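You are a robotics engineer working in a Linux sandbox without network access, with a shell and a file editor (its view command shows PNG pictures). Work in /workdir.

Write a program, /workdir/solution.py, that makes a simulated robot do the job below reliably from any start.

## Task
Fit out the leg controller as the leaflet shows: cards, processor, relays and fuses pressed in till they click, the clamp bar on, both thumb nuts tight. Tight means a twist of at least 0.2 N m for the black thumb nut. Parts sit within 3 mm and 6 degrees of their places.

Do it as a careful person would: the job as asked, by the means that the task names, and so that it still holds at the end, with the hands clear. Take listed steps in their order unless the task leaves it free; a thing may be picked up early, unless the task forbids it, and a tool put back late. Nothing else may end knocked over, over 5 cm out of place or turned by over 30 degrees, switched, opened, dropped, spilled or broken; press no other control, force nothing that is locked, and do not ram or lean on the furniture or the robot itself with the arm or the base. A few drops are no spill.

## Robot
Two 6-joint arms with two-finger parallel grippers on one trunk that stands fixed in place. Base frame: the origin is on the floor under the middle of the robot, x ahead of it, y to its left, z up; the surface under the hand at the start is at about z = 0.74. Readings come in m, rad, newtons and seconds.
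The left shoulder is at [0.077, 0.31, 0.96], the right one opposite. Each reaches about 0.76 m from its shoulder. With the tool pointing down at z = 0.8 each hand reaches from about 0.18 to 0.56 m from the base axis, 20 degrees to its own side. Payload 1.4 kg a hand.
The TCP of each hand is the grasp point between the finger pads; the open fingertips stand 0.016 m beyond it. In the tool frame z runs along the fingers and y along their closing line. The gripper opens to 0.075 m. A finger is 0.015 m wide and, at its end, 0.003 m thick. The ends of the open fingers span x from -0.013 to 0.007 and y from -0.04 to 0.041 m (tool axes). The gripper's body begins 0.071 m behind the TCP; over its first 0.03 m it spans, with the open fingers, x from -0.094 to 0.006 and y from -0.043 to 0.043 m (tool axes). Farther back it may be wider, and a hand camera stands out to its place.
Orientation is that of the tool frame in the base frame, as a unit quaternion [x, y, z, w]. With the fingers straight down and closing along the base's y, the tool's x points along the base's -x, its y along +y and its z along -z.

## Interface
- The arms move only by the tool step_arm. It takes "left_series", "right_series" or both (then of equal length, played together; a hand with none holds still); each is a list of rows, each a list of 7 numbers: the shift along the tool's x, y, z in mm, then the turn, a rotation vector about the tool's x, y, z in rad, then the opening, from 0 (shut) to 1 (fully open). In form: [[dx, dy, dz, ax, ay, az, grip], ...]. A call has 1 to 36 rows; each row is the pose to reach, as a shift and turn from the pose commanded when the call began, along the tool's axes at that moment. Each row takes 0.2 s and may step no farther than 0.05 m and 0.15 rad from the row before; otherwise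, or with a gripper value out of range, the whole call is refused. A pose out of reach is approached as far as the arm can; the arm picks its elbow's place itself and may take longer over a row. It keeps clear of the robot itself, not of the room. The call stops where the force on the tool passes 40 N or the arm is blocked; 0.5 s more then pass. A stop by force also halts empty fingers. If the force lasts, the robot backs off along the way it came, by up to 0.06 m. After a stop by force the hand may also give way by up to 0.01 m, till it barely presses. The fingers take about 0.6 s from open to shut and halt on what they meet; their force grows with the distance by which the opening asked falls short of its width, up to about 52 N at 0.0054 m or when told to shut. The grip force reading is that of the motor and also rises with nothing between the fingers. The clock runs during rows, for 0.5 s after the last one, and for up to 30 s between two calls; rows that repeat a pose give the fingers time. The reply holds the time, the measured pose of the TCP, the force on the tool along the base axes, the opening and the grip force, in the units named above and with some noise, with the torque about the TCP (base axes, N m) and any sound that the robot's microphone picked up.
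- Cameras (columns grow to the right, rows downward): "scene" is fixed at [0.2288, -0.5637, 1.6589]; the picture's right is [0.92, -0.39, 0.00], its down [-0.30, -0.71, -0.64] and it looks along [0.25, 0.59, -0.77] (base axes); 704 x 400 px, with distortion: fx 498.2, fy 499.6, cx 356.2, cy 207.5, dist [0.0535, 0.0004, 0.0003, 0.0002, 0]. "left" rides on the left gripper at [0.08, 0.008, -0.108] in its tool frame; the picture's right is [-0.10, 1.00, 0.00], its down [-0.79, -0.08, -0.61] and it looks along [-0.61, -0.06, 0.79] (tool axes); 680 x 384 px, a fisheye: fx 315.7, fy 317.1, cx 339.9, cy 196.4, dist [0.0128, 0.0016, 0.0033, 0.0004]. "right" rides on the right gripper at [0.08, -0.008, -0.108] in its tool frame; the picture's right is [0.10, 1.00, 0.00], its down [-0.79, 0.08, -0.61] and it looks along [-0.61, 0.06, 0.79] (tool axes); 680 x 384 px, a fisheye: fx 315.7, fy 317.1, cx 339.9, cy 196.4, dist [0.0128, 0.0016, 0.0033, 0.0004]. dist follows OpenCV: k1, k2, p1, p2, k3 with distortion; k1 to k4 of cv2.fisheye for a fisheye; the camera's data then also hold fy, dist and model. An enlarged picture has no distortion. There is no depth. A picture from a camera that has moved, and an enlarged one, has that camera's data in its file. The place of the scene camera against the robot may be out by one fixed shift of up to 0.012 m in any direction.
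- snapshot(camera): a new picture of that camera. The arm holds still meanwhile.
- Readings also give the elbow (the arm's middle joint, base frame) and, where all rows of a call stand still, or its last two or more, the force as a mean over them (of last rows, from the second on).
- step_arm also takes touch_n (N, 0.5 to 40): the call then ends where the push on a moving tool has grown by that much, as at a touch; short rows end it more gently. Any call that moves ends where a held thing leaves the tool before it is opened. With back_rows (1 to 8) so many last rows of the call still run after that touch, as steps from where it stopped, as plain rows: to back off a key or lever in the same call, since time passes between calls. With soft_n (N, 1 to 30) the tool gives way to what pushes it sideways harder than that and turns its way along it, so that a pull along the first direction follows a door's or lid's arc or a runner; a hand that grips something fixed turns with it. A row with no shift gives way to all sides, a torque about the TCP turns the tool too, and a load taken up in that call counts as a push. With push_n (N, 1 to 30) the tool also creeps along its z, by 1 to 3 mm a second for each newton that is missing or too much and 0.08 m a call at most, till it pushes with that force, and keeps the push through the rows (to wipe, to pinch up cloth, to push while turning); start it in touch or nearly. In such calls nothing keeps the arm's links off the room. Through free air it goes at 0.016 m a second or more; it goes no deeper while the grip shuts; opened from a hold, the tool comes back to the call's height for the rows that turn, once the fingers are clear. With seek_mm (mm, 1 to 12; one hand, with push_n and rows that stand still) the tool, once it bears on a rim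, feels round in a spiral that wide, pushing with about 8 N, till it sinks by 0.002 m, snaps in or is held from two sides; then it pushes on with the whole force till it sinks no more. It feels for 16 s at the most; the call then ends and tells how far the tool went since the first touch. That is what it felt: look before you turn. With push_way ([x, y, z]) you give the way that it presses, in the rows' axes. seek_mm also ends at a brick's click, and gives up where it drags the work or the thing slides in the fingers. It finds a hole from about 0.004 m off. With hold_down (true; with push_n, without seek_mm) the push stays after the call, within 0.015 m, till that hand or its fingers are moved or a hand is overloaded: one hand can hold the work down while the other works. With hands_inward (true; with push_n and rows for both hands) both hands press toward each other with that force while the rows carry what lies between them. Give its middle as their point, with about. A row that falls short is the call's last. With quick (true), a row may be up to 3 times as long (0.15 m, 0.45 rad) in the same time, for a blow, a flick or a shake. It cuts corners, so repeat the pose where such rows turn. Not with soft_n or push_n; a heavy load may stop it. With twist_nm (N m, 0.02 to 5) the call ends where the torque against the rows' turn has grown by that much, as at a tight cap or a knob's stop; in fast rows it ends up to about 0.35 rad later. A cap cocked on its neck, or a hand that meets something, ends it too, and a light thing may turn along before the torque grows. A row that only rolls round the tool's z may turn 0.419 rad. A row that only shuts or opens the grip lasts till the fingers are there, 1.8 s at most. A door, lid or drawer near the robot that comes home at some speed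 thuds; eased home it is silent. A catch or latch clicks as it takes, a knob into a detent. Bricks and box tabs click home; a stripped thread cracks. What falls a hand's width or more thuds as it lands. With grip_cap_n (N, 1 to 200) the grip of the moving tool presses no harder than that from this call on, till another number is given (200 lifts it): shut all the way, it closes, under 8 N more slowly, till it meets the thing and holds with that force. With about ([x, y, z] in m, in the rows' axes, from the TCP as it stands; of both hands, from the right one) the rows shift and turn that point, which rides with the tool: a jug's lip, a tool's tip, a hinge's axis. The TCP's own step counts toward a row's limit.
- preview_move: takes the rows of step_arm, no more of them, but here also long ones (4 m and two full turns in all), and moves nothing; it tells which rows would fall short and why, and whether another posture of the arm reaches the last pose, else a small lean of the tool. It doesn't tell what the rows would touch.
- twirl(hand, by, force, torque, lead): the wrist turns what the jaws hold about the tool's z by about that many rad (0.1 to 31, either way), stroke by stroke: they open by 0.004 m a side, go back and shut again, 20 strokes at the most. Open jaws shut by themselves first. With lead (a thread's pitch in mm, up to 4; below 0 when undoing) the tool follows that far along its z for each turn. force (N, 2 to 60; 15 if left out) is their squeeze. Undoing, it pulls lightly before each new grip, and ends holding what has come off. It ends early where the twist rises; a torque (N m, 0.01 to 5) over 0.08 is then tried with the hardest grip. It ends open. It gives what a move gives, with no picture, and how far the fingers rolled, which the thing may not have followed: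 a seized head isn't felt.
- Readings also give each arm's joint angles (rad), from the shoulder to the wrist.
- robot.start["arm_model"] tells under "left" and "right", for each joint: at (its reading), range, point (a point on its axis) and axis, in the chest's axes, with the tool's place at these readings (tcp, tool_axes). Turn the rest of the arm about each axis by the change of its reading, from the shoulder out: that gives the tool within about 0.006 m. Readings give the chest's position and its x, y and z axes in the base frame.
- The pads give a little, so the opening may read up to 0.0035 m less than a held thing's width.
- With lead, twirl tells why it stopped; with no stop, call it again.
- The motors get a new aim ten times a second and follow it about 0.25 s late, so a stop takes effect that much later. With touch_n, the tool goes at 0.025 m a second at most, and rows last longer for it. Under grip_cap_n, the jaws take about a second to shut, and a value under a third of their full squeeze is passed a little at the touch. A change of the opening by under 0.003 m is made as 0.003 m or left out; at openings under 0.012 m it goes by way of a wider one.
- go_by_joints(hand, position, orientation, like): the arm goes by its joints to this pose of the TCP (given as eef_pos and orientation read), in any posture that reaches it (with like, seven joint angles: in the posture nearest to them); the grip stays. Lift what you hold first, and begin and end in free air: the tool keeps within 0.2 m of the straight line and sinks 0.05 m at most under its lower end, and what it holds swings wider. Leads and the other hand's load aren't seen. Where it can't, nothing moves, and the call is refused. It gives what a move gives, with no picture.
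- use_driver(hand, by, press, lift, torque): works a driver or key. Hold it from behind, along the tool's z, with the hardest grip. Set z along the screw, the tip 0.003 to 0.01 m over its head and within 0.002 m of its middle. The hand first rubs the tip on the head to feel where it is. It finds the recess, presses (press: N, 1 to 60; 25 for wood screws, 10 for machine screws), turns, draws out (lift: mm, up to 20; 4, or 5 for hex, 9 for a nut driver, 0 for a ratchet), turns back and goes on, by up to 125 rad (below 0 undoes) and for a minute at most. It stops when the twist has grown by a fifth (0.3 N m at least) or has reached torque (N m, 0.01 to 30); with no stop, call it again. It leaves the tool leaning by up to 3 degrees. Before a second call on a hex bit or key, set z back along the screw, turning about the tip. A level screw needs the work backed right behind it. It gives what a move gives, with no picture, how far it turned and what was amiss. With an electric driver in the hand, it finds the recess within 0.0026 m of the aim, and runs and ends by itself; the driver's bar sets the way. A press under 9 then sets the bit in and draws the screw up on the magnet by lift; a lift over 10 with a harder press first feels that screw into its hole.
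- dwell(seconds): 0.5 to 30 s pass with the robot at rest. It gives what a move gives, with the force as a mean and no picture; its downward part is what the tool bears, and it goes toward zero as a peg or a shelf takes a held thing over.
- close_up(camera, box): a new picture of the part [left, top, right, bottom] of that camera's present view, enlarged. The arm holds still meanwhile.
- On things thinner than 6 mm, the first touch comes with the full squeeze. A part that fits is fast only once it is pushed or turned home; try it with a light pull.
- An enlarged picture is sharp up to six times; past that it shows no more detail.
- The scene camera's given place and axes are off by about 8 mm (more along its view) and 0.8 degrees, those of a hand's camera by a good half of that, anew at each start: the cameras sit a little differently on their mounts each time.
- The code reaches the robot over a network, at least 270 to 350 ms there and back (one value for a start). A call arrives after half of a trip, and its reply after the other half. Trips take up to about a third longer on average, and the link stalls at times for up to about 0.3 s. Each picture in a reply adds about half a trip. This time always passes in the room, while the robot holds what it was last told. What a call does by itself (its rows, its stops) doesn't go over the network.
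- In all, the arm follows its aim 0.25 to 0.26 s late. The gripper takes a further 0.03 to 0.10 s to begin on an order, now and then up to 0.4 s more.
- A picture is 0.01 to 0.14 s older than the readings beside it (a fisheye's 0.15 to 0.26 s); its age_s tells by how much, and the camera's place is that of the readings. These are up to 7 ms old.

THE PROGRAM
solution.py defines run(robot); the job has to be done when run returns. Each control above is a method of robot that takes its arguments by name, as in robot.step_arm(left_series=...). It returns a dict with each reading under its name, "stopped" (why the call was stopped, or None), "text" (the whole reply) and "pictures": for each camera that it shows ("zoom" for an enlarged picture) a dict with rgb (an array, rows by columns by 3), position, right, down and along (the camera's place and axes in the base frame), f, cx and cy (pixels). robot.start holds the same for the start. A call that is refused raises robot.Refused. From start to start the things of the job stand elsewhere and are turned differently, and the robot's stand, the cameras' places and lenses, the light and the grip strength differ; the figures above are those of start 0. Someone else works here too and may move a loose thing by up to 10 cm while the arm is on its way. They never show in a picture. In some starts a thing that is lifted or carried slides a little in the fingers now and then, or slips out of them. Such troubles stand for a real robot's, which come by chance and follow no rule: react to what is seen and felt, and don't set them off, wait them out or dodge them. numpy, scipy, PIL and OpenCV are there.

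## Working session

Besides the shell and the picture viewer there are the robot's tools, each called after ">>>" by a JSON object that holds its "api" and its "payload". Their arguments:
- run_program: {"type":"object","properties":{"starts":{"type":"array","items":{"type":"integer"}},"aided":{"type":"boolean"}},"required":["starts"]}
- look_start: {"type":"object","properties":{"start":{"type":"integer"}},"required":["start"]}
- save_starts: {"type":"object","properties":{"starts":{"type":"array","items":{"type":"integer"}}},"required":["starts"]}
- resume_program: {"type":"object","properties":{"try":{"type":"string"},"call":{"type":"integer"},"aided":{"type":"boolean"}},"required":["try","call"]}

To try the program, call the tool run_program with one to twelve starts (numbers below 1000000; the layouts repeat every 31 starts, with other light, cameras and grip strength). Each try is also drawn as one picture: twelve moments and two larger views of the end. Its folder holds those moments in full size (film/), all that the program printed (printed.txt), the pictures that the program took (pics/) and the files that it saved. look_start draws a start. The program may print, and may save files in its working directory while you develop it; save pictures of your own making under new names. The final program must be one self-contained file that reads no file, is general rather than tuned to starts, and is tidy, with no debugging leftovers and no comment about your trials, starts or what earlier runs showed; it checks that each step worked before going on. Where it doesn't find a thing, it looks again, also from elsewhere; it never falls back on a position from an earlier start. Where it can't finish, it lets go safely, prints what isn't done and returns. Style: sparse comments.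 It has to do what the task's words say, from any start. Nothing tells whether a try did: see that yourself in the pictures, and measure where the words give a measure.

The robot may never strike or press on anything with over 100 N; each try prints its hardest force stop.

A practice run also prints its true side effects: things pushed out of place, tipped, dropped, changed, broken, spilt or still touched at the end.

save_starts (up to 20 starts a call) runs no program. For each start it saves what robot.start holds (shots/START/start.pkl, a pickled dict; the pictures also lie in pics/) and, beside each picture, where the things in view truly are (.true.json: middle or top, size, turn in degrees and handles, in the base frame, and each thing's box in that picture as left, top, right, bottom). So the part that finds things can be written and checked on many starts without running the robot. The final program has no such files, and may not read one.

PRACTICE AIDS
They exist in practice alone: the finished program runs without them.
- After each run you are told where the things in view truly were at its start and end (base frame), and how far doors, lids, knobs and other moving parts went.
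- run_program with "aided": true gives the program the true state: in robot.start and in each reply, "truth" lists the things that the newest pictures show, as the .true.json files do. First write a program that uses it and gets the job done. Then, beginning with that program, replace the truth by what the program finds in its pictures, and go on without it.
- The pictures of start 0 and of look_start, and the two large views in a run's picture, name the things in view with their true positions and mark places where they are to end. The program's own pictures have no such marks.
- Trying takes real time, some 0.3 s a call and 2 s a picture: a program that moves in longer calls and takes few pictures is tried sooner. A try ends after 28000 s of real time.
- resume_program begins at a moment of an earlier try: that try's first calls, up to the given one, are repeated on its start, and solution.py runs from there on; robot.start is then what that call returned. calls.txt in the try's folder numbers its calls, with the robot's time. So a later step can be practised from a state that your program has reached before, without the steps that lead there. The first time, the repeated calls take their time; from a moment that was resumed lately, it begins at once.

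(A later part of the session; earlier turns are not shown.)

```bash
cd /workdir; cat src/10_geom.py src/25_things.py src/27_kinds.py
```

```text
import copy
import functools
import itertools
import math

import cv2
import numpy as np
from scipy.spatial.transform import Rotation

# Lengths are in mm throughout; poses are 4 x 4 matrices.

DEBUG = False
DEG = math.pi / 180
EX, EY, EZ = np.eye(3)


def unit(v):
    v = np.asarray(v, float)
    return v / (np.linalg.norm(v, axis=-1, keepdims=True) + 1e-12)


def norm(v):
    return float(np.linalg.norm(v))


def rot(w):
    return cv2.Rodrigues(np.asarray(w, float))[0]


def rotvec(R):
    return Rotation.from_matrix(R).as_rotvec()


def angle(Ra, Rb):
    return math.acos(max(-1.0, min(1.0, (float((Ra * Rb).sum()) - 1) / 2)))


def pose(R=None, p=(0, 0, 0)):
    T = np.eye(4)
    if R is not None:
        T[:3, :3] = R
    T[:3, 3] = p
    return T


def inv(T):
    return pose(T[:3, :3].T, -T[:3, :3].T @ T[:3, 3])


def apply(T, pts):
    return np.asarray(pts, float) @ T[:3, :3].T + T[:3, 3]


def spread(poses, pts):
    """The points under each of many poses."""
    return np.asarray(pts, float) @ poses[:, :3, :3].transpose(0, 2, 1) + poses[:, None, :3, 3]


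def poses_of(R, p):
    T = np.zeros((len(R), 4, 4))
    T[:, :3, :3], T[:, :3, 3], T[:, 3, 3] = R, p, 1
    return T


def backed(T, d):
    """A tool pose drawn back along its fingers."""
    return T @ pose(None, [0, 0, -d])


def shifted(T, d):
    return pose(T[:3, :3], T[:3, 3] + d)


def turned(T, w, about):
    R = rot(w)
    return pose(R @ T[:3, :3], R @ (T[:3, 3] - about) + about)


def between(A, B, s):
    w = rotvec(A[:3, :3].T @ B[:3, :3])
    return pose(A[:3, :3] @ rot(w * s), A[:3, 3] + (B[:3, 3] - A[:3, 3]) * s)


def yaw_of(T):
    return math.atan2(T[1, 0], T[0, 0])


def wrap(a):
    return (a + math.pi) % (2 * math.pi) - math.pi


def frame(z, y):
    z = unit(z)
    y = unit(y - z * np.dot(y, z))
    return np.column_stack([np.cross(y, z), y, z])


# ---------------------------------------------------------------- kinematics

ARM_BASE = {'left': np.array([60., 300., 960.]), 'right': np.array([60., -300., 960.])}
SHOULDER, UPPER, FORE, ELBOW_BEND, WRIST = 20.0, 264.0, 252.3, 0.2402, 74.0
TCP_IN_WRIST = np.array([44.0, 0.0, 166.3])
Q_LOW = np.array([-2.4, -1.536, 0.035, -1.536, -1.536, -2.059])
Q_HIGH = np.array([2.4, 2.059, 2.75, 1.536, 1.536, 2.059])


def ik_many(hand, R, p, offset=0.0):
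    """Joint angles for n tool poses, and how far (rad) each stays from the arm's limits."""
    W = p - R @ TCP_IN_WRIST - ARM_BASE[hand]
    az = np.arctan2(W[:, 1], W[:, 0])
    c, s = np.cos(az), np.sin(az)
    x, z = R[:, :, 0], R[:, :, 2]
    zr, zn = z[:, 0] * c + z[:, 1] * s, z[:, 1] * c - z[:, 0] * s
    pitch = np.arctan2(zr, z[:, 2]) % (2 * math.pi)
    pitch = np.where(pitch > 5.5, pitch - 2 * math.pi, pitch)
    sp, cp = np.sin(pitch), np.cos(pitch)
    x0 = np.column_stack([cp * c, cp * s, -sp])
    roll = np.arctan2((np.cross(x0, x) * z).sum(1), (x0 * x).sum(1))
    r = np.hypot(W[:, 0], W[:, 1]) - WRIST * sp - SHOULDER
    h = W[:, 2] - WRIST * cp
    d = np.hypot(r, h)
    bend = np.arccos(np.clip((d * d - UPPER ** 2 - FORE ** 2) / (2 * UPPER * FORE), -1, 1))
    q2 = np.arctan2(r, h) - np.arctan2(FORE * np.sin(bend), UPPER + FORE * np.cos(bend))
    q3 = bend + ELBOW_BEND
    q = np.column_stack([az, q2, q3, pitch - q2 - q3, np.arcsin(np.clip(zn, -1, 1)), roll]) - offset
    margin = np.minimum(q - Q_LOW, Q_HIGH - q).min(1)
    return q, np.minimum(margin, np.minimum((UPPER + FORE - d - 2) / 80, q[:, 2] - ELBOW_BEND - 0.15))


def ik(hand, T):
    q, margin = ik_many(hand, T[None, :3, :3], T[None, :3, 3])
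    return q[0], float(margin[0])


def fk(hand, q):
    """The tool's pose, and each joint's point and axis."""
    radial = np.array([math.cos(q[0]), math.sin(q[0]), 0])
    side = np.array([-radial[1], radial[0], 0])

    def along(a):
        return radial * math.sin(a) + EZ * math.cos(a)

    shoulder = ARM_BASE[hand] + SHOULDER * radial
    elbow = shoulder + UPPER * along(q[1])
    wrist = elbow + FORE * along(q[1] + q[2] - ELBOW_BEND)
    d = along(q[1] + q[2] + q[3])
    centre = wrist + WRIST * d
    z = d * math.cos(q[4]) + side * math.sin(q[4])
    x0 = along(q[1] + q[2] + q[3] + math.pi / 2)
    y0 = side * math.cos(q[4]) - d * math.sin(q[4])
    c, s = math.cos(q[5]), math.sin(q[5])
    R = np.column_stack([x0 * c + y0 * s, y0 * c - x0 * s, z])
    points = np.array([ARM_BASE[hand], shoulder, elbow, wrist, centre, centre])
    return pose(R, centre + R @ TCP_IN_WRIST), points, np.array([EZ, side, side, side, -x0, z])


def jacobian(hand, q):
    T, points, axes = fk(hand, q)
    return np.vstack([np.cross(axes, T[:3, 3] - points).T, axes.T])
# ---------------------------------------------------------------- the things

FINGER = [(16, -5.5, 2.63), (-9.2, -28.7, 7.2), (-20, -36.6, 11.4), (-35, -51.3, 17.8),
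          (-46, -71, 22.4), (-56, -91, 22.8)]    # z, x of the swept edge, thickness
TIP_Z, FINGER_EDGE = 16.0, 6.2


def pad_relief(z):
    return -0.32 + (TIP_Z - z) * 0.0386


@functools.lru_cache(400)
def gripper_model(gap):
    solids = []
    for s in (-1, 1):
        rings = [[(x, s * (gap / 2 + y), z) for x, y in ((FINGER_EDGE, pad_relief(z)), (FINGER_EDGE, out),
                                                         (swept, out), (swept, pad_relief(z)))]
                 for z, swept, out in FINGER]
        for k in range(5):
            solids.append(Solid(rings[k + 1], rings[k], 'finger', weight=float(k < 4)))
            solids[-1].sharp[:] = False
    solids += [box((-94, 6), (-48, 48), (-80, -66), 'finger', weight=0),
               box((-90, 6), span(0, gap + 46), (-66, -54), 'finger', weight=0),
               rod((-44, 0), 30, (-200, -80), 'finger', sides=8, weight=0)]
    return Model(solids)


TABLE = 740.0
FUSE_COLOURS = ['yellow', 'green', 'orange', 'red']
PCB_TOP, POST_TOP, STUD_TOP, BAR_HEIGHT = 23.6, 71.2, 90.0, 8.0
CARD_SEATS = [(-54 + 36 * i, 42, 32.6) for i in range(4)]
FUSE_SEATS = [(-102 + 26 * i, -38, 35.6) for i in range(4)]
RELAY_SEATS = [(62, -38, 34.6), (100, -38, 34.6)]
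PROCESSOR_SEAT = (18, -38, 32.0)
POSTS = [(-100, 42), (100, 42)]


def chassis_model():
    z = PCB_TOP
    solids = [box((-118, 118), (-73, 73), (z - 1.5, z), 'pcb'),
              box((-120, 120), (-75, 75), (0, 20), 'metal', weight=0),
              box(span(7, 6), (-63.6, -22.6), (z, 32), 'black'),
              box(span(29, 6), (-63.6, -12.6), (z, 32), 'black')]
    for x, y, top in CARD_SEATS:
        solids += [box(span(x, 14), span(y, 48), (z, top), 'white'),
                   slit(span(x, 1.9), (y - 19.2, y - 6.9), top), slit(span(x, 1.9), (y - 3.2, y + 19.1), top)]
    for (x, y, top), colour in zip(FUSE_SEATS, FUSE_COLOURS):
        solids += [box(span(x, 13), span(y, 34), (z, top), 'black'),
                   box(span(x, 13), span(-61, 7.2), (z, z + 0.1), colour)]
        solids += [slit(span(x, 1.3), span(y + s * 8.2, 8.3), top) for s in (-1, 1)]
    for x, y, top in RELAY_SEATS:
        solids.append(box(span(x, 25), span(y, 31), (z, top), 'cream'))
        solids += [slit(span(x + a, 1.3), span(y + b, 6.6), top) for a in (-6, 6) for b in (-8, 8)]
    for post in POSTS:
        solids += [rod(post, 6.35, (z, POST_TOP), 'brass', sides=6), rod(post, 3, (POST_TOP, STUD_TOP), 'metal')]
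    return Model(solids)


def board_solids():
    return [box(span(0, 250), span(0, 200.6), (10.9, 11), 'mat'),
            box(span(0, 250), span(0, 200), (0, 10.9), 'metal', weight=0),
            box(span(0, 250), (95.2, 101), (11, 25.5), 'grey', weight=0.3)]


def card_board_model():
    solids = board_solids() + [box(span(x, 11), span(8, 30), (11, 19), 'grey') for x in (-67, 67)]
    for x in (-84, -28, 28, 84):
        solids += [box(span(x, 17), span(-58.1, 50), (11, 20.1), 'grey'), slit(span(x, 2.1), span(-58.1, 39.6), 20.1)]
    return Model(solids)


def fuse_board_model():
    solids = board_solids() + [box(span(-72, 32), span(25, 56), (11, 19.3), 'grey', weight=0.3)]
    for x in (-84, -28, 28, 84):
        solids += [box(span(x, 14.1), span(-62.1, 36), (11, 23.2), 'grey'), slit(span(x, 1.6), span(-62.1, 25.5), 23.2)]
    for x in (5, 77):
        solids.append(box(span(x, 26.1), span(24.9, 34.2), (11, 22), 'grey'))
        solids += [slit(span(x + a, 1.6), span(24.9, 23.5), 22) for a in (-6, 6)]
    return Model(solids)


def card_model():
    solids = [box(span(0, 1.55), (-22, 22), (3.8, 38), 'purple'), box((-3.92, 6.92), (-22, 22), (0, 3.8), 'purple'),
              box(span(0, 1.55), (-19, -7.1), (-7.55, 0), 'gold'), box(span(0, 1.55), (-2.9, 19), (-7.55, 0), 'gold'),
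              box((0.78, 3.1), span(0, 30.2), (13, 36), 'metal')]
    solids += [box((3.1, 9.04), span(4.785 * i, 1.5), (13, 36), 'metal') for i in range(-3, 4)]
    solids += [rod((y, 8.4), 3.1, (0.78, 6.7), 'black', axis=0, sides=12) for y in (-13, -4)]
    solids += [box((-2.04, -0.78), span(y, w), span(z, w), 'black')
               for y, z, w in ((0, 22, 10), (13, 10, 5), (-14, 10, 5), (14, 30, 4))]
    return Model(solids)


def processor_model():
    solids = [box((-14, 14), (-27, 27), (2.5, 4), 'red'), box(span(0, 8.5), (-27, -19.7), (4, 7.5), 'metal', 0.8),
              box((-9, 9), span(4, 26), (4, 6.7), 'black')]
    solids += [box((-9, 9), span(4.03 + 4.07 * i, 1.6), (6.7, 16), 'black') for i in range(-3, 4)]
    for x, end in ((-11, 13.4), (11, 23.5)):
        solids += [box(span(x, 2.54), (-23.6, end), (0, 2.5), 'black'),
                   box(span(x, 0.6), (-22.6, end - 1), (-7, 0), 'gold', weight=0.3)]
    return Model(solids)


def relay_model():
    return Model([box(span(0, 22.1), span(0, 28), (0, 25), 'blue', 1.05)] +
                 [box(span(x, 0.85), span(y, 6.2), (-10, 0), 'metal') for x in (-6, 6) for y in (-8, 8)])


def fuse_model(colour):
    return Model([box(span(0, 8.4), span(0, 28.8), (0, 19.5), colour, 0.7),
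                  box(span(0, 9.4), span(0, 29), (17.8, 21), colour, 0.6)] +
                 [box(span(0, 0.8), span(y, 7.8), (-10.8, 0), 'metal') for y in (-8.2, 8.2)])


def bar_model():
    a = np.linspace(-1, 1, 9) * math.pi / 2
    end = np.c_[100.1 + 9.9 * np.cos(a), 9.9 * np.sin(a)]
    low, high = [np.c_[np.vstack([end, -end]), np.full(18, z)] for z in (0, BAR_HEIGHT)]
    return Model([Solid(low, high, 'orange', smooth=True)] +
                 [rod((x, 0), 3.3, span(z, 0.04), 'slot', sides=12) for x in (-100, 100) for z in (0, BAR_HEIGHT)])


def nut_model():
    return Model([rod((0, 0), 12.6, (5, 14), 'dark', sides=20), rod((0, 0), (12.6, 12), (14, 15), 'dark', sides=20),
                  rod((0, 0), 7.3, (0, 5), 'gold'),
                  rod((0, 0), 3.2, span(15, 0.04), 'slot', sides=12), rod((0, 0), 3.6, span(0, 0.04), 'slot', sides=12)])


CHASSIS, CARD_BOARD, FUSE_BOARD = chassis_model(), card_board_model(), fuse_board_model()
CARD, PROCESSOR, RELAY, BAR, NUT = card_model(), processor_model(), relay_model(), bar_model(), nut_model()
FUSES = {colour: fuse_model(colour) for colour in FUSE_COLOURS}
LEAFLET = Model([Solid(*[[(x + a, y, z) for a, y in ((0, -210), (2, -210), (2, 210), (0, 210))]
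                         for x, z in ((0, 7), (148.5, 264))], 'white')])
LEAFLET_FOOT = Model([box((0, 50), span(0, 420), (0, 1), 'white'), box((-30, 0), span(0, 460), (0, 1), 'mat')])
class Kind:
    """A sort of part: its looks, its seats on the chassis, and the pairs of faces that it can be held by.

    A pair of faces is (axis, the box between them as three ranges, what it costs to use it).
    `travel` is how far the part sinks from where it first touches its seat;
    `fussiness` is the cost per mm of holding it off its middle meanwhile.
    """

    def __init__(self, name, model, colours, seats, travel, faces, turns=1, flips=False, fussiness=0.1):
        self.name, self.model, self.colours, self.travel, self.faces = name, model, colours, travel, faces
        self.seats = [pose(None, seat) for seat in seats]
        self.symmetries = np.array([pose(rot(EZ * 2 * math.pi * k / turns)) for k in range(turns)])
        if flips:
            over = turned(np.eye(4), EX * math.pi, model.centre)
            self.symmetries = np.vstack([self.symmetries, self.symmetries @ over])
        self.round, self.fussiness = turns > 4, fussiness
        self.body = (model.low[0] + model.high[0]) / 2

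    def nearest(self, T, like):
        """Of the poses that look the same as T, the one that is turned most like another."""
        if self.round:
            return pose(frame(T[:3, 2], like[:3, 1]), T[:3, 3])
        return min(T @ self.symmetries, key=lambda S: angle(S[:3, :3], like[:3, :3]))

    def turn(self, A, B):
        return angle(self.nearest(A, B)[:3, :3], B[:3, :3])

    def tumbled(self, T):
        """The other ways that the body can lie in the same place."""
        out = []
        for R in Rotation.create_group('O').as_matrix():
            S = T @ pose(R, self.body - R @ self.body)
            if all(self.turn(S, other) > 0.5 for other in out):
                out.append(S)
        return out

    def laid_flat(self, T):
        up = T[:3, np.abs(T[2, :3]).argmax()]
        return turned(T, np.cross(up, EZ) * np.sign(up[2]), apply(T, self.body))


CARDS = Kind('motor card', CARD, ['purple', 'gold'], CARD_SEATS, 7.55,
             [(0, [(-1.2, 9), (-15, 15), (13, 36)], 0), (1, [(-0.8, 0.8), (-22, 22), (0, 38)], 0.3),
              (1, [(1, 9), (-15.1, 15.1), (13, 36)], 0.2), (2, [(-0.8, 0.8), (-2, 19), (-7.5, 38)], 4)])
PROCESSORS = Kind('processor', PROCESSOR, ['red', 'black'], [PROCESSOR_SEAT], 7.0,
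                  [(0, [(-9, 9), (-9, 17), (4, 16)], 0), (1, [(-9, 9), (-9, 17), (4, 16)], 0),
                   (0, [(-14, 14), (-27, 27), (2.5, 4)], 0.4), (1, [(-14, 14), (-27, 27), (2.5, 4)], 0.8)])
RELAYS = Kind('relay', RELAY, ['blue'], RELAY_SEATS, 10.0,
              [(0, [(-11, 11), (-14, 14), (0, 25)], 0), (1, [(-11, 11), (-14, 14), (0, 25)], 0),
               (2, [(-6.5, 6.5), (-11, 11), (-10, 25)], 4)], turns=2)
FUSE_KINDS = [Kind(colour + ' fuse', FUSES[colour], [colour], [seat], 10.8,
                   [(0, [(-4.3, 4.3), (-14.4, 14.4), (0, 21)], 0), (1, [(-4.2, 4.2), (-14.4, 14.4), (0, 21)], 0),
                    (2, [(-0.4, 0.4), (-12, 12), (-10.8, 21)], 4)], turns=2)
              for colour, seat in zip(FUSE_COLOURS, FUSE_SEATS)][::-1]
BARS = Kind('clamp bar', BAR, ['orange'], [(0, 42, POST_TOP)], STUD_TOP - POST_TOP,
            [(1, [(-90, 90), (-10, 10), (0, 8)], 0), (2, [(-90, 90), (-10, 10), (0, 8)], 1)], turns=2, flips=True,
            fussiness=0)
NUTS = Kind('thumb nut', NUT, ['dark', 'gold'], [(*post, POST_TOP + BAR_HEIGHT) for post in POSTS],
            STUD_TOP - POST_TOP - BAR_HEIGHT,
            [(1, [(-0.5, 0.5), (-12.7, 12.7), (5, 15)], 0), (2, [(-6, 6), (-6, 6), (0, 15)], 1)], turns=24)
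HOLDERS = ([(CARDS, CARD_BOARD, (x, -58.1, 20.1)) for x in (-84, -28, 28, 84)] +
           [(PROCESSORS, FUSE_BOARD, (-72, 25, 19.3))] + [(RELAYS, FUSE_BOARD, (x, 24.9, 22)) for x in (5, 77)] +
           [(kind, FUSE_BOARD, (x, -62.1, 23.2)) for kind in FUSE_KINDS for x in (-84, -28, 28, 84)])
KINDS = [CARDS, PROCESSORS, RELAYS, *FUSE_KINDS, BARS, NUTS]
```

```bash
cd /workdir; cat src/40_arm.py
```

```text
# ---------------------------------------------------------------- the arms

HANDS = ('left', 'right')
SIDE = {'left': 1, 'right': -1}
DOWN = np.diag([-1.0, 1.0, -1.0])
FULL_GAP = 75.0
BASE_PLAY = 0.15 * DEG
JOINT_STIFFNESS = np.array([80, 80, 80, 10, 10, 10]) * 1000.0    # N mm / rad


class Trouble(Exception):
    """A step did not work as meant."""


class Lost(Trouble):
    """A part is no longer at `point`."""

    def __init__(self, text, point):
        super().__init__(text)
        self.point = point


def camera_pose(picture):
    u, _, v = np.linalg.svd(np.column_stack([picture['right'], picture['down'], picture['along']]))
    return pose(u @ v, np.array(picture['position']) * 1000)


def tool_pose(reply, hand):
    return pose(Rotation.from_quat(reply[hand + '_orientation']).as_matrix(),
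                np.array(reply[hand + '_eef_pos']) * 1000)


class Estimate:
    """A Kalman filter over both arms' errors and the places of the things that lie flat on the table.

    Per arm: joint offsets, a shift of the whole arm, a shift of the tool, and the joints' passing play.
    """
    OFFSET, SHIFT, TOOL, PLAY = slice(0, 6), slice(6, 9), slice(9, 12), slice(12, 18)
    PLAY_SD = np.array([0.1, 0.15, 0.25, 0.25, 0.15, 0.12]) * DEG
    MARKS = (CHASSIS, CARD_BOARD, FUSE_BOARD)

    def __init__(self):
        arm = np.r_[np.array([1, 1.2, 1.2, 3, 2, 4]) * DEG, 10, 10, 5, 1, 0.5, 1, self.PLAY_SD]
        self.x = np.zeros(45)
        self.P = np.diag(np.r_[arm, arm, np.ones(9)] ** 2)
        self.found = {}

    @staticmethod
    def of_arm(hand):
        return 18 * HANDS.index(hand) + np.arange(18)

    def of_mark(self, model):
        return 36 + 3 * self.MARKS.index(model) + np.arange(3)

    def place(self, model):
        turn, x, y = self.x[self.of_mark(model)]
        return pose(rot(EZ * turn), [x, y, TABLE])

    def add(self, model, T):
        i = self.of_mark(model)
        self.x[i] = yaw_of(T), T[0, 3], T[1, 3]
        self.fix(model)
        self.P[i, i] = (10 * DEG) ** 2, 40 ** 2, 40 ** 2
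        self.found[model] = True

    def loosen(self, model, shift, turn):
        i = self.of_mark(model)
        self.P[i, i] += np.array([turn * DEG, shift, shift]) ** 2

    def fix(self, model):
        i = self.of_mark(model)
        self.P[i], self.P[:, i] = 0, 0

    def moved(self, hand, change):
        """The joints' play is partly new after a move."""
        i = self.of_arm(hand)[self.PLAY]
        keep = np.exp(-(np.abs(change) + 0.002) / 0.03)
        self.x[i] *= keep
        self.P[i] *= keep[:, None]
        self.P[:, i] *= keep
        self.P[i, i] += self.PLAY_SD ** 2 * (1 - keep ** 2)

    def jacobian(self, model, hand, q, at):
        """How a mark seems to turn about `at` and to shift, for each error, as that hand's camera sees it."""
        T, points, axes = fk(hand, q)
        J = np.zeros((6, len(self.x)))
        arm, (turn, x, y) = self.of_arm(hand), self.of_mark(model)
        J[:, arm[self.OFFSET]] = J[:, arm[self.PLAY]] = -np.vstack([axes.T, np.cross(axes, at - points).T])
        J[3:, arm[self.SHIFT]], J[3:, arm[self.TOOL]] = -np.eye(3), -T[:3, :3]
        J[2, turn], J[3:, turn] = 1, np.cross(EZ, at - self.place(model)[:3, 3])
        J[3, x] = J[4, y] = 1
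        return J

    def update(self, J, error, noise):
        S = J @ self.P @ J.T + noise
        K = self.P @ J.T @ np.linalg.inv(S)
        self.x += K @ error
        self.P -= K @ S @ K.T
        self.P = (self.P + self.P.T) / 2


class Arm:
    def __init__(self, robot, hand, estimate):
        self.robot, self.hand, self.estimate = robot, hand, estimate
        self.reading = self.aim = tool_pose(robot.start, hand)
        self.q = ik(hand, self.reading)[0]
        self.slack = 0.0
        self.mount = self.given_mount = inv(self.reading) @ camera_pose(robot.start['pictures'][hand])
        self.take(robot.start)
        self.opening = FULL_GAP
        self.heard = ''
        self.gain = np.ones(3)
        self.settled = False
        self.part = None

    def take(self, reply):
        self.gap = reply[self.hand + '_finger_gap'] * 1000
        self.force = np.array(reply.get(self.hand + '_mean force', reply[self.hand + '_contact_force']))
        self.note(tool_pose(reply, self.hand))

    def note(self, reading):
        q = ik(self.hand, reading)[0]
        self.slack = float(np.clip(self.slack - (q[0] - self.q[0]), -BASE_PLAY, BASE_PLAY))
        self.reading, self.q = reading, q

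    def joint_error(self):
        x = self.estimate.x[self.estimate.of_arm(self.hand)]
        return x[Estimate.OFFSET] + x[Estimate.PLAY] + [self.slack, 0, 0, 0, 0, 0]

    def pose_at(self, q):
        """Where the tool truly is at these joint readings."""
        x = self.estimate.x[self.estimate.of_arm(self.hand)]
        T = fk(self.hand, q + self.joint_error())[0]
        return shifted(T, x[Estimate.SHIFT] + T[:3, :3] @ x[Estimate.TOOL])

    @property
    def pose(self):
        return self.pose_at(self.q)

    def joints(self, poses):
        """The joint readings that put the tool truly at these poses, and their margins."""
        x = self.estimate.x[self.estimate.of_arm(self.hand)]
        R, p = poses[:, :3, :3], poses[:, :3, 3]
        q, margin = ik_many(self.hand, R, p - x[Estimate.SHIFT] - R @ x[Estimate.TOOL], self.joint_error())
        return q, margin

    def joints_at(self, T):
        q, margin = self.joints(T[None])
        return q[0], float(margin[0])

    def command(self, T):
        return fk(self.hand, self.joints_at(T)[0])[0]

    def rows(self, aims):
        back = inv(self.aim)
        grip = float(np.clip(self.opening / FULL_GAP, 0, 1))
        return [[*map(float, np.r_[(back @ T)[:3, 3], rotvec((back @ T)[:3, :3])]), grip] for T in aims]

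    def play(self, aims, **options):
        """Run through commanded poses, in as many calls as it takes."""
        for i in range(0, len(aims), 36):
            before, some = self.q, aims[i:i + 36]
            reply = self.robot.step_arm(**{self.hand + '_series': self.rows(some)}, **options)
            self.take(reply)
            self.heard += str(reply.get('heard') or '')
            self.aim = self.reading if reply['stopped'] else some[-1]
            self.estimate.moved(self.hand, self.q - before)
            if reply['stopped']:
                raise Trouble(f"the {self.hand} arm was stopped: {reply['stopped']}")

    def straight(self, goal, pace, start=None):
        start = self.aim if start is None else start
        n = int(max(norm(goal[:3, 3] - start[:3, 3]) / pace, angle(goal[:3, :3], start[:3, :3]) / min(0.12, pace / 60)))
        return [between(start, goal, (i + 1) / (n + 1)) for i in range(n + 1)]

    def line(self, T, pace=25.0, hold=0, **options):
        """Move straight to the true pose T, `pace` mm a row."""
        goal = self.command(T)
        self.play(self.straight(goal, pace) + [goal] * hold, **options)

    @property
    def lead(self):
        return self.aim[:3, 3] - self.reading[:3, 3]

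    def glide(self, T, stride, pace, within=0.7, tries=3):
        """Go to the true pose T in strides, each of which makes up for sag and friction; False if held up."""
        start, last, free = self.pose, self.q, None
        n = int(norm(T[:3, 3] - start[:3, 3]) / stride) + 1
        for k in range(1, n + tries + 1):
            q = self.joints_at(between(start, T, min(k / n, 1)))[0]
            goal = fk(self.hand, ik(self.hand, self.aim)[0] + q - last + 0.8 * (last - self.q))[0]
            self.play(self.straight(goal, pace if k < n else pace / 2) + [goal])
            last, free = q, self.lead if free is None else free
            DEBUG and print('        glide', k, n, (self.pose[:3, 3] - between(start, T, min(k / n, 1))[:3, 3]).round(1), self.lead.round(1))
            if norm(self.lead - free) > 10:
                return False
            if k >= n and norm(self.pose[:3, 3] - T[:3, 3]) < within:
                break
        return True

    def onward(self, T, pace):
        """Go on to the true pose T with the lead that the command has now."""
        goal = fk(self.hand, ik(self.hand, self.aim)[0] + self.joints_at(T)[0] - self.q)[0]
        self.play(self.straight(goal, pace) + [goal])

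    def pressing(self, T, force, at):
        """The command with which the tool, held at T, pushes down on the point `at` with that force."""
        q, force = self.joints_at(T)[0], -force * EZ
        torques = jacobian(self.hand, q).T @ np.r_[force, np.cross(at - T[:3, 3], force)]
        return fk(self.hand, q + torques / JOINT_STIFFNESS)[0]

    def push(self, T, force, at):
        """Press down; a force that bends the wrist too far to be kept up is given for a moment only."""
        goal = self.pressing(T, force, at)
        bend = angle(goal[:3, :3], self.command(T)[:3, :3])
        kept = self.pressing(T, force * min(1.0, 0.3 / bend), at)
        peak = self.straight(goal, 25, kept) + [goal] + self.straight(kept, 25, goal) if bend > 0.3 else [kept]
        self.play(self.straight(kept, 6))  if bend > 0.3 else None
        self.play(([] if bend > 0.3 else self.straight(kept, 6)) + peak + [kept])

    def relax(self):
        self.play(self.straight(self.reading, 8) + [self.reading])

    def sweep(self, goals, hold=0):
        """Move joint by joint through the given joint readings, slowing down at the end."""
        way = [ik(self.hand, self.aim)[0]]
        for goal in goals:
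            way += list(np.linspace(way[-1], goal, int(np.abs(goal - way[-1]).max() / 0.008) + 2)[1:])
        poses = [fk(self.hand, q)[0] for q in way[::-1]]
        aims, pace = [poses[0]], 0.12
        for T in poses[1:-1]:
            if max(norm(T[:3, 3] - aims[-1][:3, 3]) / 34, angle(T[:3, :3], aims[-1][:3, :3]) / 0.115) > pace:
                aims.append(T)
                pace = min(1.0, pace * 1.8)
        self.play(aims[::-1] + aims[:1] * hold)

    def grip(self, opening, **options):
        self.opening = min(opening, FULL_GAP)
        self.play([self.aim], **options)

    def screens(self):
        return [(gripper_model(round(self.gap * 2) / 2), inv(self.mount))]

    def look(self, point=None, radius=None):
        """An enlarged picture of what lies within `radius` of a point, or of all that the camera can give."""
        uv, half = np.array([340.0, 194.0]), 190
        if point is not None:
            v = apply(inv(self.pose @ self.mount), point)
            uv += 316 * math.atan2(math.hypot(v[0], v[1]), v[2]) * unit(v[:2])
            half = int(np.clip(316 * math.atan2(radius, norm(v)), 57, 190))
        u, v = np.clip(uv, half, [680 - half, 384 - half])
        picture = self.robot.close_up(camera=self.hand, box=[int(c) for c in (u - half, v - half, u + half, v + half)])
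        picture = picture['pictures']['zoom']
        self.given = camera_pose(picture)
        self.note(self.given @ inv(self.given_mount))
        view = View(picture, self.pose @ self.mount, self.gain, self.screens())
        view.arm, view.q = self, self.q
        return view

    def calibrate(self):
        """Find where the camera truly sits by looking at the open fingers."""
        self.opening = FULL_GAP
        self.play([self.aim] * 6)
        reading = self.reading
        view = self.look()
        self.given_mount = inv(reading) @ self.given
        self.note(reading)
        view.T, view.screens = self.mount, []
        fit = fit_pose(gripper_model(round(self.gap, 1)), np.eye(4), [view], error=14, held=stiffness(0.5, 6), count=500)
        if fit.quality > 0.5:
            self.mount = inv(fit.T) @ self.mount
        return fit.quality > 0.5

    def correct(self, model, fit, view, pull=None):
        """Take a fit of a mark into the estimate; `pull` is the information that drew the fit to its known place."""
        known = self.estimate.place(model)
        centre = apply(known, model.centre)
        J = self.estimate.jacobian(model, self.hand, view.q + self.joint_error(), centre)
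        noise = np.linalg.inv(fit.info + stiffness(30, 300))
        off = np.r_[rotvec(fit.T[:3, :3] @ known[:3, :3].T), fit.centre - centre]
        if pull is not None:
            off += noise @ pull @ off
        floor = stiffness(0.03, 0.05) if model is CHASSIS else stiffness(0.3, 0.4)
        self.estimate.update(J, off, noise + np.linalg.inv(floor))
        view.T = self.pose_at(view.q) @ self.mount

    def locate(self, model, view, others=()):
        """Correct the estimate, and the view's pose, by a mark as the view shows it."""
        known = self.estimate.place(model)
        centre = apply(known, model.centre)
        J = self.estimate.jacobian(model, self.hand, view.q + self.joint_error(), centre)
        doubt = J @ self.estimate.P @ J.T
        error = 3 * math.sqrt(np.trace(doubt[3:, 3:]) / 2 + np.trace(doubt[:3, :3]) * 50 ** 2)
        held = np.linalg.inv(doubt * 4)
        fit = fit_pose(model, known, [view], others, np.clip(error, 2.5, 16), held=held, count=500)
        if fit.quality > 0.4 and fit.seen > 50:
            self.correct(model, fit, view, held)
        return fit
```

```bash
cd /workdir; cat src/60_moves.py src/65_hands.py src/70_job.py
```

```text
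# ---------------------------------------------------------------- getting about, and looking round

PARKED = {hand: ik(hand, pose(DOWN, [270, SIDE[hand] * 450, 980]))[0] for hand in HANDS}
UNKNOWN = Model([box((350, 800), (-600, 600), (TABLE, TABLE + STUD_TOP), 'mat')])
SURVEY = [(500, 30), (430, 110), (610, 110), (610, 300), (430, 300), (430, 490), (610, 490)]


class Scout:
    def __init__(self, robot):
        self.world = World()
        self.arms = [Arm(robot, hand, self.world.estimate) for hand in HANDS]
        self.random = np.random.default_rng(0)

    def other(self, arm):
        return self.arms[1 - self.arms.index(arm)]

    def heights(self, *without):
        things = self.world.things([*without, *(arm.part for arm in self.arms)])
        return Heights(things if self.world.parts else things + [(UNKNOWN, np.eye(4))])

    def clearances(self, arm, heights, way):
        """How far the hand and its load stay from everything, along a way through joint readings."""
        qs = np.vstack([np.linspace(a, b, int(np.abs(b - a).max() / 0.04) + 2) for a, b in zip(way, way[1:])])
        poses = np.array([arm.pose_at(q) for q in qs])
        pts = hand_at(poses, max(arm.gap, arm.opening), HAND_POINTS)
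        if arm.part:
            pts = np.concatenate([pts, spread(poses @ arm.part.held, arm.part.model.wire(8.0))], 1)
        other = self.other(arm)
        finger, body = hand_distance(apply(inv(other.pose), pts), other.gap)
        links = np.array([arm_links(arm.hand, q) for q in qs])[:, :, None] - arm_links(other.hand, other.q)
        free = np.minimum.reduce([heights.above(pts, 14), finger, body, pts[..., 0] - 90]).min(1)
        if other.part:
            free = np.minimum(free, np.linalg.norm(pts - other.part.centre, axis=2).min(1) - 15)
        return np.minimum(free, np.linalg.norm(links, axis=3).min((1, 2)) - 100), poses[:, :3, 3]

    def travel(self, arm, goal, hold=3):
        """Go to the given joint readings, over and round all that is in the way."""
        heights, start, up = self.heights(), ik(arm.hand, arm.aim)[0], np.array([0, -1.0, 0, 0, 0, 0])
        ways = [[start, goal]]
        for d in (0.12, 0.25, 0.45):
            ways += [[start, (start + goal) / 2 + d * up, goal], [start, start + d * up, goal + d * up, goal]]
        back = [arm.joints_at(backed(arm.pose_at(q), 60)) for q in (start, goal)]
        (out, _), (back_in, _) = [(q, m) if m > 0 else (end, 0) for (q, m), end in zip(back, (start, goal))]
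        for d in (0, 0.25, 0.45):
            ways.append([start, out, out + d * up, back_in + d * up, back_in, goal])
        ways.append([start, out, out + 0.3 * up, PARKED[arm.hand], back_in + 0.3 * up, back_in, goal])
        shortfalls = []
        for way in ways:
            free, path = self.clearances(arm, heights, way)
            need = np.minimum.reduce([np.full(len(free), 22.0)] + [
                free[k] - 2 + 0.2 * np.linalg.norm(path - path[k], axis=1) for k in (0, -1)])
            shortfalls.append((need - free).max())
            if shortfalls[-1] <= 0:
                break
        DEBUG and len(shortfalls) > 1 and print('      way', np.round(shortfalls))
        if min(shortfalls) > 14 or free[-1] < -12:
            raise Trouble(f'the {arm.hand} arm has no free way')
        arm.sweep(ways[int(np.argmin(shortfalls))][1:], hold)

    def go(self, arm, T, hold=3):
        q, margin = arm.joints_at(T)
        if margin < -0.02:
            raise Trouble(f'a place is out of the {arm.hand} arm\'s reach')
        self.travel(arm, q, hold)

    def park(self, arm):
        if np.abs(arm.q - PARKED[arm.hand]).max() > 0.15:
            self.travel(arm, PARKED[arm.hand], hold=0)

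    def look(self, arm, point=None, radius=None):
        view = arm.look(point, radius)
        self.world.take_bearings(view)
        return view

    def view_of(self, point, distance, radius=None, earlier=(), arms=None):
        """Take a picture of a place with the free hand that is best put for it."""
        heights, eyes = self.heights(), [view.T[:3, 3] for view in earlier]
        options = [(*vantage(arm, heights, point, distance, eyes), arm) for arm in arms or self.arms if not arm.part]
        q, _, arm = min(options, key=lambda o: o[1] - 0.005 * SIDE[o[2].hand] * point[1])
        if q is None:
            raise Trouble('a place cannot be looked at')
        self.park(self.other(arm))
        arm.opening = FULL_GAP
        self.travel(arm, q)
        return self.look(arm, point, radius) if radius else self.look(arm)

    def ready(self):
        """Learn where each camera sits, and clear the table."""
        unsure = [arm for arm in self.arms if not arm.calibrate()]
        for arm in self.arms:
            self.park(arm)
        for arm in unsure:
            for x, y in SURVEY[::-1]:
                self.view_of(np.array([x, SIDE[arm.hand] * y, TABLE]), 320, arms=[arm])
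                if arm.calibrate():
                    break
            self.park(arm)

    def survey(self, wander=0.0):
        """Look over the whole bench, and note what is found."""
        world, views = self.world, []
        for arm in sorted(self.arms, key=lambda a: -np.abs(a.q - PARKED[a.hand]).max()):
            for k, (x, y) in enumerate(SURVEY):
                point = np.append([x, SIDE[arm.hand] * y] + wander * self.random.uniform(-1, 1, 2), TABLE + 15)
                views.append(self.view_of(point, 320 if k else 370, earlier=views[-1:] * (wander > 0), arms=[arm]))
                for board in (CARD_BOARD, FUSE_BOARD):
                    if arm.settled and board not in world.estimate.found:
                        world.find_mark(board, views[-1])
        if not all(arm.settled for arm in self.arms):
            raise Trouble('the chassis was not found')
        world.estimate.fix(CHASSIS)
        world.review(views)
        if not world.fixtures:
            world.find_leaflet(views)
        world.refresh(views)
        world.find_parts(views, *BENCH)

    def search_near(self, point, reach):
        views = []
        for x, y in ((-1, 0), (0, 1), (1, 0), (0, -1)):
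            views.append(self.view_of(np.append(point[:2] + 0.4 * reach * np.array([x, y]), TABLE + 15),
                                      200 + reach, earlier=views))
        self.world.refresh(views)
        self.world.find_parts(views, point[:2] - reach - 40, point[:2] + reach + 40)

    def inspect(self, part):
        """Look at a loose part closely from several sides, till it is sure how it lies."""
        world, views, kind = self.world, [], part.kind
        centre = part.centre
        while len(views) < 2 or (len(views) < 4 and (found.score < 0.35 or found.doubt > 0.88)):
            views.append(self.view_of(centre, 170 + part.model.radius, 45 + part.model.radius, views))
            if len(views) > 1:
                others = world.things([part], centre, 50 + part.model.radius)
                if kind is BARS:
                    found = world.refine(kind, part.T, views, others, 8)
                    found.doubt = 0
                else:
                    found = world.recognise(kind, centre, views, others, [part.T])
                DEBUG and print('    inspect', kind.name, round(found.score, 2), round(found.doubt, 2), fmt(found.T), round(kind.turn(found.T, part.T) / DEG), (found.centre - centre).round(1))
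                if found.score < 0.1:
                    break
        if found.score < 0.22:
            world.parts.remove(part)
            raise Lost(f'the {kind.name} is not where it was', centre)
        part.T, part.score = found.T, found.score
        world.refresh(views, [part])
        world.find_parts(views, centre[:2] - 70, centre[:2] + 70)
# ---------------------------------------------------------------- taking, handing on and letting go

class Handler(Scout):
    def surroundings(self, part, arm):
        """What may hide or border on a part, as this arm's camera sees it."""
        other = self.other(arm)
        hands = [(gripper_model(round(other.gap * 2) / 2), other.pose)] * (norm(other.pose[:3, 3] - part.centre) < 250)
        return self.world.things([part], part.centre, 90 + part.model.radius) + hands

    def sight(self, part, T, view, error):
        """The part's pose in a view, if it is near T; T itself where too little of it shows."""
        model, others = part.model, self.surroundings(part, view.arm)
        for starts, reach in (([T], error), (around(T, view, 7), 8), (around(T, view, 14), 9)):
            fit = best_fit(model, starts, [view], others, reach, held=stiffness(1.5, [reach / 2, reach / 2, reach / 3]))
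            share, area = overlap(model, fit.T, part.kind.colours[0], view, others)
            DEBUG and print('    sight', round(fit.quality, 2), round(fit.seen), round(share, 2), round(area), (fit.centre - apply(T, model.centre)).round(1), round(part.kind.turn(fit.T, T) / DEG, 1))
            if fit.seen > 25 and fit.quality * (0.5 + 0.5 * share) > 0.3:
                return fit.T
            if area < 60 and fit.seen < 60:
                return T
        raise Trouble(f'the {part.kind.name} does not show as expected')

    def close_in(self, arm, part, T, grasp, way, error):
        """Bring the open fingers round a part that is near the pose T, by sight; gives its pose."""
        kind, radius = part.kind, None if part.kind is BARS else 95
        T = self.sight(part, T, self.look(arm, (T @ grasp.T)[:3, 3], radius), error)
        arm.glide(shifted(T @ grasp.T, 22 * way), 13, 5, within=2)
        T = self.sight(part, T, self.look(arm, (T @ grasp.T)[:3, 3], radius), 2.5)
        goal = T @ grasp.T
        arm.glide(goal, 8, 3, within=1)
        if norm(arm.pose[:3, 3] - goal[:3, 3]) > 3:
            raise Trouble(f'the fingers did not get round the {kind.name}')
        return T

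    def shut_on(self, arm, part, T, grasp):
        """Shut the fingers on a part at the pose T, which they set square and in their middle."""
        arm.grip(0)
        DEBUG and print('    shut', round(arm.gap, 1), grasp.width)
        if arm.gap < 0.4 * grasp.width:
            raise Trouble(f'the fingers missed the {part.kind.name}')
        held, planned = inv(arm.pose) @ T, inv(grasp.T)
        held = turned(held, np.cross(held[:3, :3] @ grasp.T[:3, 1], EY), np.zeros(3))
        held[1, 3] = planned[1, 3]
        part.arm, part.held, part.width, arm.part = arm, held, grasp.width, part

    def drop_record(self, arm):
        part, arm.part = arm.part, None
        if part:
            part.T, part.arm = part.pose, None

    def track(self, part, view, error):
        """Follow a part that may have slid between the fingers; gives how well it then fits the view."""
        model, tool, others = part.model, part.arm.pose, self.surroundings(part, part.arm)
        x, y, z = tool[:3, :3].T
        along = np.outer(y, y)
        across = np.eye(3) - along
        held = np.linalg.inv(np.block([[(0.6 * DEG) ** 2 * across + (3 * error * DEG) ** 2 * along, 0 * along],
                                       [0 * along, error ** 2 * across + 0.4 ** 2 * along]]))

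        def fitted(T, reach):
            fit = fit_pose(model, T, [view], others, reach, held)
            return self.world.score(part.kind, fit, others), fit.T

        score, T = fitted(part.pose, error)
        if score < 0.35:
            starts = [shifted(turned(part.pose, y * a * DEG, tool[:3, 3] + 8 * z), d)
                      for a in (0, -18, 18) for d in (0, -7 * x, 7 * x, -7 * z, 7 * z)]
            slid = max((fitted(start, 5) for start in starts), key=lambda found: found[0])
            if slid[0] > 1.2 * score + 0.04:
                score, T = slid
        DEBUG and print('    hold', round(score, 2), fmt(inv(part.pose) @ T), round(part.arm.gap, 1))
        if score > 0.15:
            part.held = inv(tool) @ T
        return score

    def check_hold(self, part):
        """See, in free air, whether and how the part sits in the fingers."""
        arm, kind, world = part.arm, part.kind, self.world
        if arm.gap > 1:
            view = self.look(arm, arm.pose[:3, 3], 70 if kind is not BARS else None)
            score = self.track(part, view, 2.5)
            if score < 0.3 and kind is not BARS:
                found = world.recognise(kind, part.centre, [view], self.surroundings(part, arm), [part.pose])
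                held = inv(arm.pose) @ found.T
                if found.score > 1.3 * score + 0.08 and (kind.round or np.abs(held[1, :3]).max() > 0.98):
                    DEBUG and print('    rehold', round(found.score, 2), fmt(inv(part.pose) @ found.T))
                    part.held, score = held, found.score
            if score > 0.15:
                if not part.width - 4 < arm.gap < part.width + 1:
                    part.width = arm.gap + 1
                return
            if arm.gap > 0.5 * part.width:
                raise Trouble(f'the {kind.name} does not show in the fingers')
        self.drop_record(arm)
        world.parts.remove(part)
        raise Lost(f'the {kind.name} has left the fingers', part.centre)

    def let_go(self, arm, width, distance=40):
        """Open the fingers a little and draw them away."""
        arm.relax()
        self.drop_record(arm)
        arm.grip(width + 2 * RELEASE)
        start = arm.pose
        self.withdraw(arm, way_up(start), distance)

    def withdraw(self, arm, way, distance):
        start = arm.pose
        steps = [d for d in (1, 3, 6, 10, 15, 21, 28, 36, 45, 55) if d < distance] + [distance]
        aims = [shifted(start, d * way) for d in steps]
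        arm.play([arm.command(T) for T in aims if arm.joints_at(T)[1] > -0.03] or [arm.aim])

    def pick(self, part, arm, grasp):
        goal = part.T @ grasp.T
        way = way_up(goal)
        stand_off = pick_costs(arm, self.heights(part), goal[None], np.array([grasp.width]))[1][0]
        part.tried.append(goal)
        self.park(self.other(arm))
        arm.opening = min(grasp.width + 2 * stand_off, FULL_GAP)
        self.go(arm, shifted(goal, 45 * way))
        part.T = self.close_in(arm, part, part.T, grasp, way, 4)
        self.shut_on(arm, part, part.T, grasp)
        self.withdraw(arm, EZ, 45)
        arm.play([arm.aim] * 2)
        self.check_hold(part)

    def hand_over(self, part, grasp, T):
        giver, taker = part.arm, self.other(part.arm)
        self.park(taker)
        self.go(giver, T @ inv(part.held))
        before, width = part.held, part.width
        self.check_hold(part)
        if norm(apply(inv(before) @ part.held, part.model.centre) - part.model.centre) > 1.5:
            return
        goal = part.pose @ grasp.T
        taker.opening = min(grasp.width + 2 * RELEASE, FULL_GAP)
        self.go(taker, backed(goal, 55))
        try:
            T = self.close_in(taker, part, part.pose, grasp, -goal[:3, 2], 6)
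            self.shut_on(taker, part, T, grasp)
        except Trouble:
            taker.grip(grasp.width + 2 * RELEASE)
            self.withdraw(taker, -taker.pose[:3, 2], 55)
            raise
        giver.part = None
        giver.grip(width + 2 * RELEASE)
        self.withdraw(giver, -giver.pose[:3, 2], 55)
        self.park(giver)
        taker.play([taker.aim])
        self.check_hold(part)
# ---------------------------------------------------------------- the job

class Fitter(Handler):
    def free_seats(self, kind):
        taken = [p.seat[:3, 3] for p in self.world.parts if p.seat is not None]
        return [seat for seat in kind.seats if all(norm(seat[:3, 3] - t) > 1 for t in taken)]

    def route(self, kind, seats, part):
        return Route(self.arms, self.heights(part), kind, [self.world.chassis @ seat for seat in seats])

    def fetch(self, kind, seats):
        """Pick up a part of that kind."""
        world = self.world
        for attempt in range(3):
            if not world.loose(kind):
                self.survey(wander=50)
        if not world.loose(kind):
            raise Trouble(f'no {kind.name} was found')
        part = min(world.loose(kind), key=lambda p: (len(p.tried), -p.centre[2]))
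        self.inspect(part)
        cost, arm, grasp = self.route(kind, seats, part).start(part, self.heights(part), part.tried)
        DEBUG and print('  plan', kind.name, round(cost, 1), arm and (arm.hand, fmt(grasp.T), grasp.width, fmt(part.T @ grasp.T)))
        if arm is None:
            part.tried.append(np.eye(4))
            raise Trouble(f'the {kind.name} cannot be gripped')
        self.pick(part, arm, grasp)
        return part

    def bring(self, part, seats):
        """Hand the part on till it is held so that it can go onto a seat; gives that seat."""
        kind = part.kind
        route = self.route(kind, seats, part)
        for _ in range(6):
            T = inv(part.held)
            lever = norm((T[:3, 3] + 8 * T[:3, 2])[:2] * (1 - T[:2, 1] ** 2))
            hold = Grasps(T[None], *np.array([[part.width], [0], [lever], [0]]))
            direct = route.seat_costs(part.arm, hold)[:, :, 0]
            cost, _, grasp, place = route.handover(part.arm, hold, direct.min())
            DEBUG and print('  bring', part.arm.hand, round(direct.min(), 1), round(cost, 1), grasp is not None and (fmt(grasp.T), fmt(place)))
            if grasp is not None:
                self.hand_over(part, grasp, place)
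            elif np.isfinite(cost):
                i, k = np.unravel_index(direct.argmin(), direct.shape)
                return seats[i] @ kind.symmetries[k]
            else:
                break
        raise Trouble(f'the {kind.name} is held awkwardly')

    def tool_at(self, part, seat, offset):
        return self.world.chassis @ seat @ pose(None, offset) @ inv(part.held)

    def offset(self, part, seat):
        return (inv(self.world.chassis @ seat) @ part.pose)[:3, 3]

    def watch(self, part, seat):
        """Look how the held part stands to its seat."""
        view = self.look(part.arm, apply(self.world.chassis @ seat, [0, 0, 10]), 100 if part.kind is not BARS else None)
        if self.track(part, view, 1.5) < 0.15:
            raise Trouble(f'the {part.kind.name} does not show in the fingers')
        DEBUG and print('    offset', fmt(inv(self.world.chassis @ seat) @ part.pose))
        return self.offset(part, seat)

    def hover(self, part, seat):
        self.park(self.other(part.arm))
        self.go(part.arm, self.tool_at(part, seat, [0, 0, part.kind.travel + 25]))
        self.watch(part, seat)

    def land(self, part, seat, aside):
        """Lower the part till it rests lightly on its seat's mouth; gives how far off it came down."""
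        arm, top = part.arm, part.kind.travel
        arm.glide(self.tool_at(part, seat, [*aside, top + 8]), 9, 4, within=2)
        self.watch(part, seat)
        arm.glide(self.tool_at(part, seat, [*aside, top + 1.5]), 3.5, 1.5, within=0.9, tries=2)
        arm.onward(self.tool_at(part, seat, [*aside, top - 3.5]), 1.2)
        DEBUG and print('    landed', fmt(inv(self.world.chassis @ seat) @ part.pose), aside)
        return self.offset(part, seat)[:2]

    def enter(self, part, seat):
        """Set the part's pins into their slots."""
        arm, top, aside = part.arm, part.kind.travel, np.zeros(2)
        for attempt in range(7):
            off = self.land(part, seat, aside)
            if norm(off) < 1.2:
                arm.push(self.tool_at(part, seat, [0, 0, top - 2]), 6.5, (self.world.chassis @ seat)[:3, 3])
                *off, height = self.watch(part, seat)
                if height < top - 0.7 and norm(off) < 1.5:
                    return
                arm.relax()
            aside = np.clip(aside - 0.6 * np.array(off), -2, 2)
            self.withdraw(arm, EZ, top + 18 - self.offset(part, seat)[2])
        raise Trouble(f'the {part.kind.name} does not find its slots')

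    def press(self, part, seat):
        """Push harder and harder till the part clicks home."""
        arm = part.arm
        for force in (10, 13, 16, 19, 22, 26, 30):
            if arm.heard:
                break
            try:
                arm.push(self.tool_at(part, seat, [0, 0, 1]), force, (self.world.chassis @ seat)[:3, 3])
            except Trouble as t:
                DEBUG and print(t)
            DEBUG and print('    press', force, fmt(inv(self.world.chassis @ seat) @ part.pose), arm.force, arm.heard, round(angle(arm.aim[:3, :3], arm.reading[:3, :3]), 2))

    def plug_in(self, kind, seats):
        part = next((arm.part for arm in self.arms if arm.part), None) or self.fetch(kind, seats)
        seat = self.bring(part, seats)
        arm = part.arm
        self.hover(part, seat)
        arm.heard = ''
        self.enter(part, seat)
        self.press(part, seat)
        self.let_go(arm, part.width)
        part.seat = seat
        arm.play([arm.aim] * 2)
        view = self.look(arm, part.centre, 100)
        fit = fit_pose(part.model, self.world.chassis @ seat, [view], self.surroundings(part, arm), 4, stiffness(3, 3))
        DEBUG and print('  seated', round(fit.quality, 2), fmt(inv(self.world.chassis @ seat) @ fit.T))
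```

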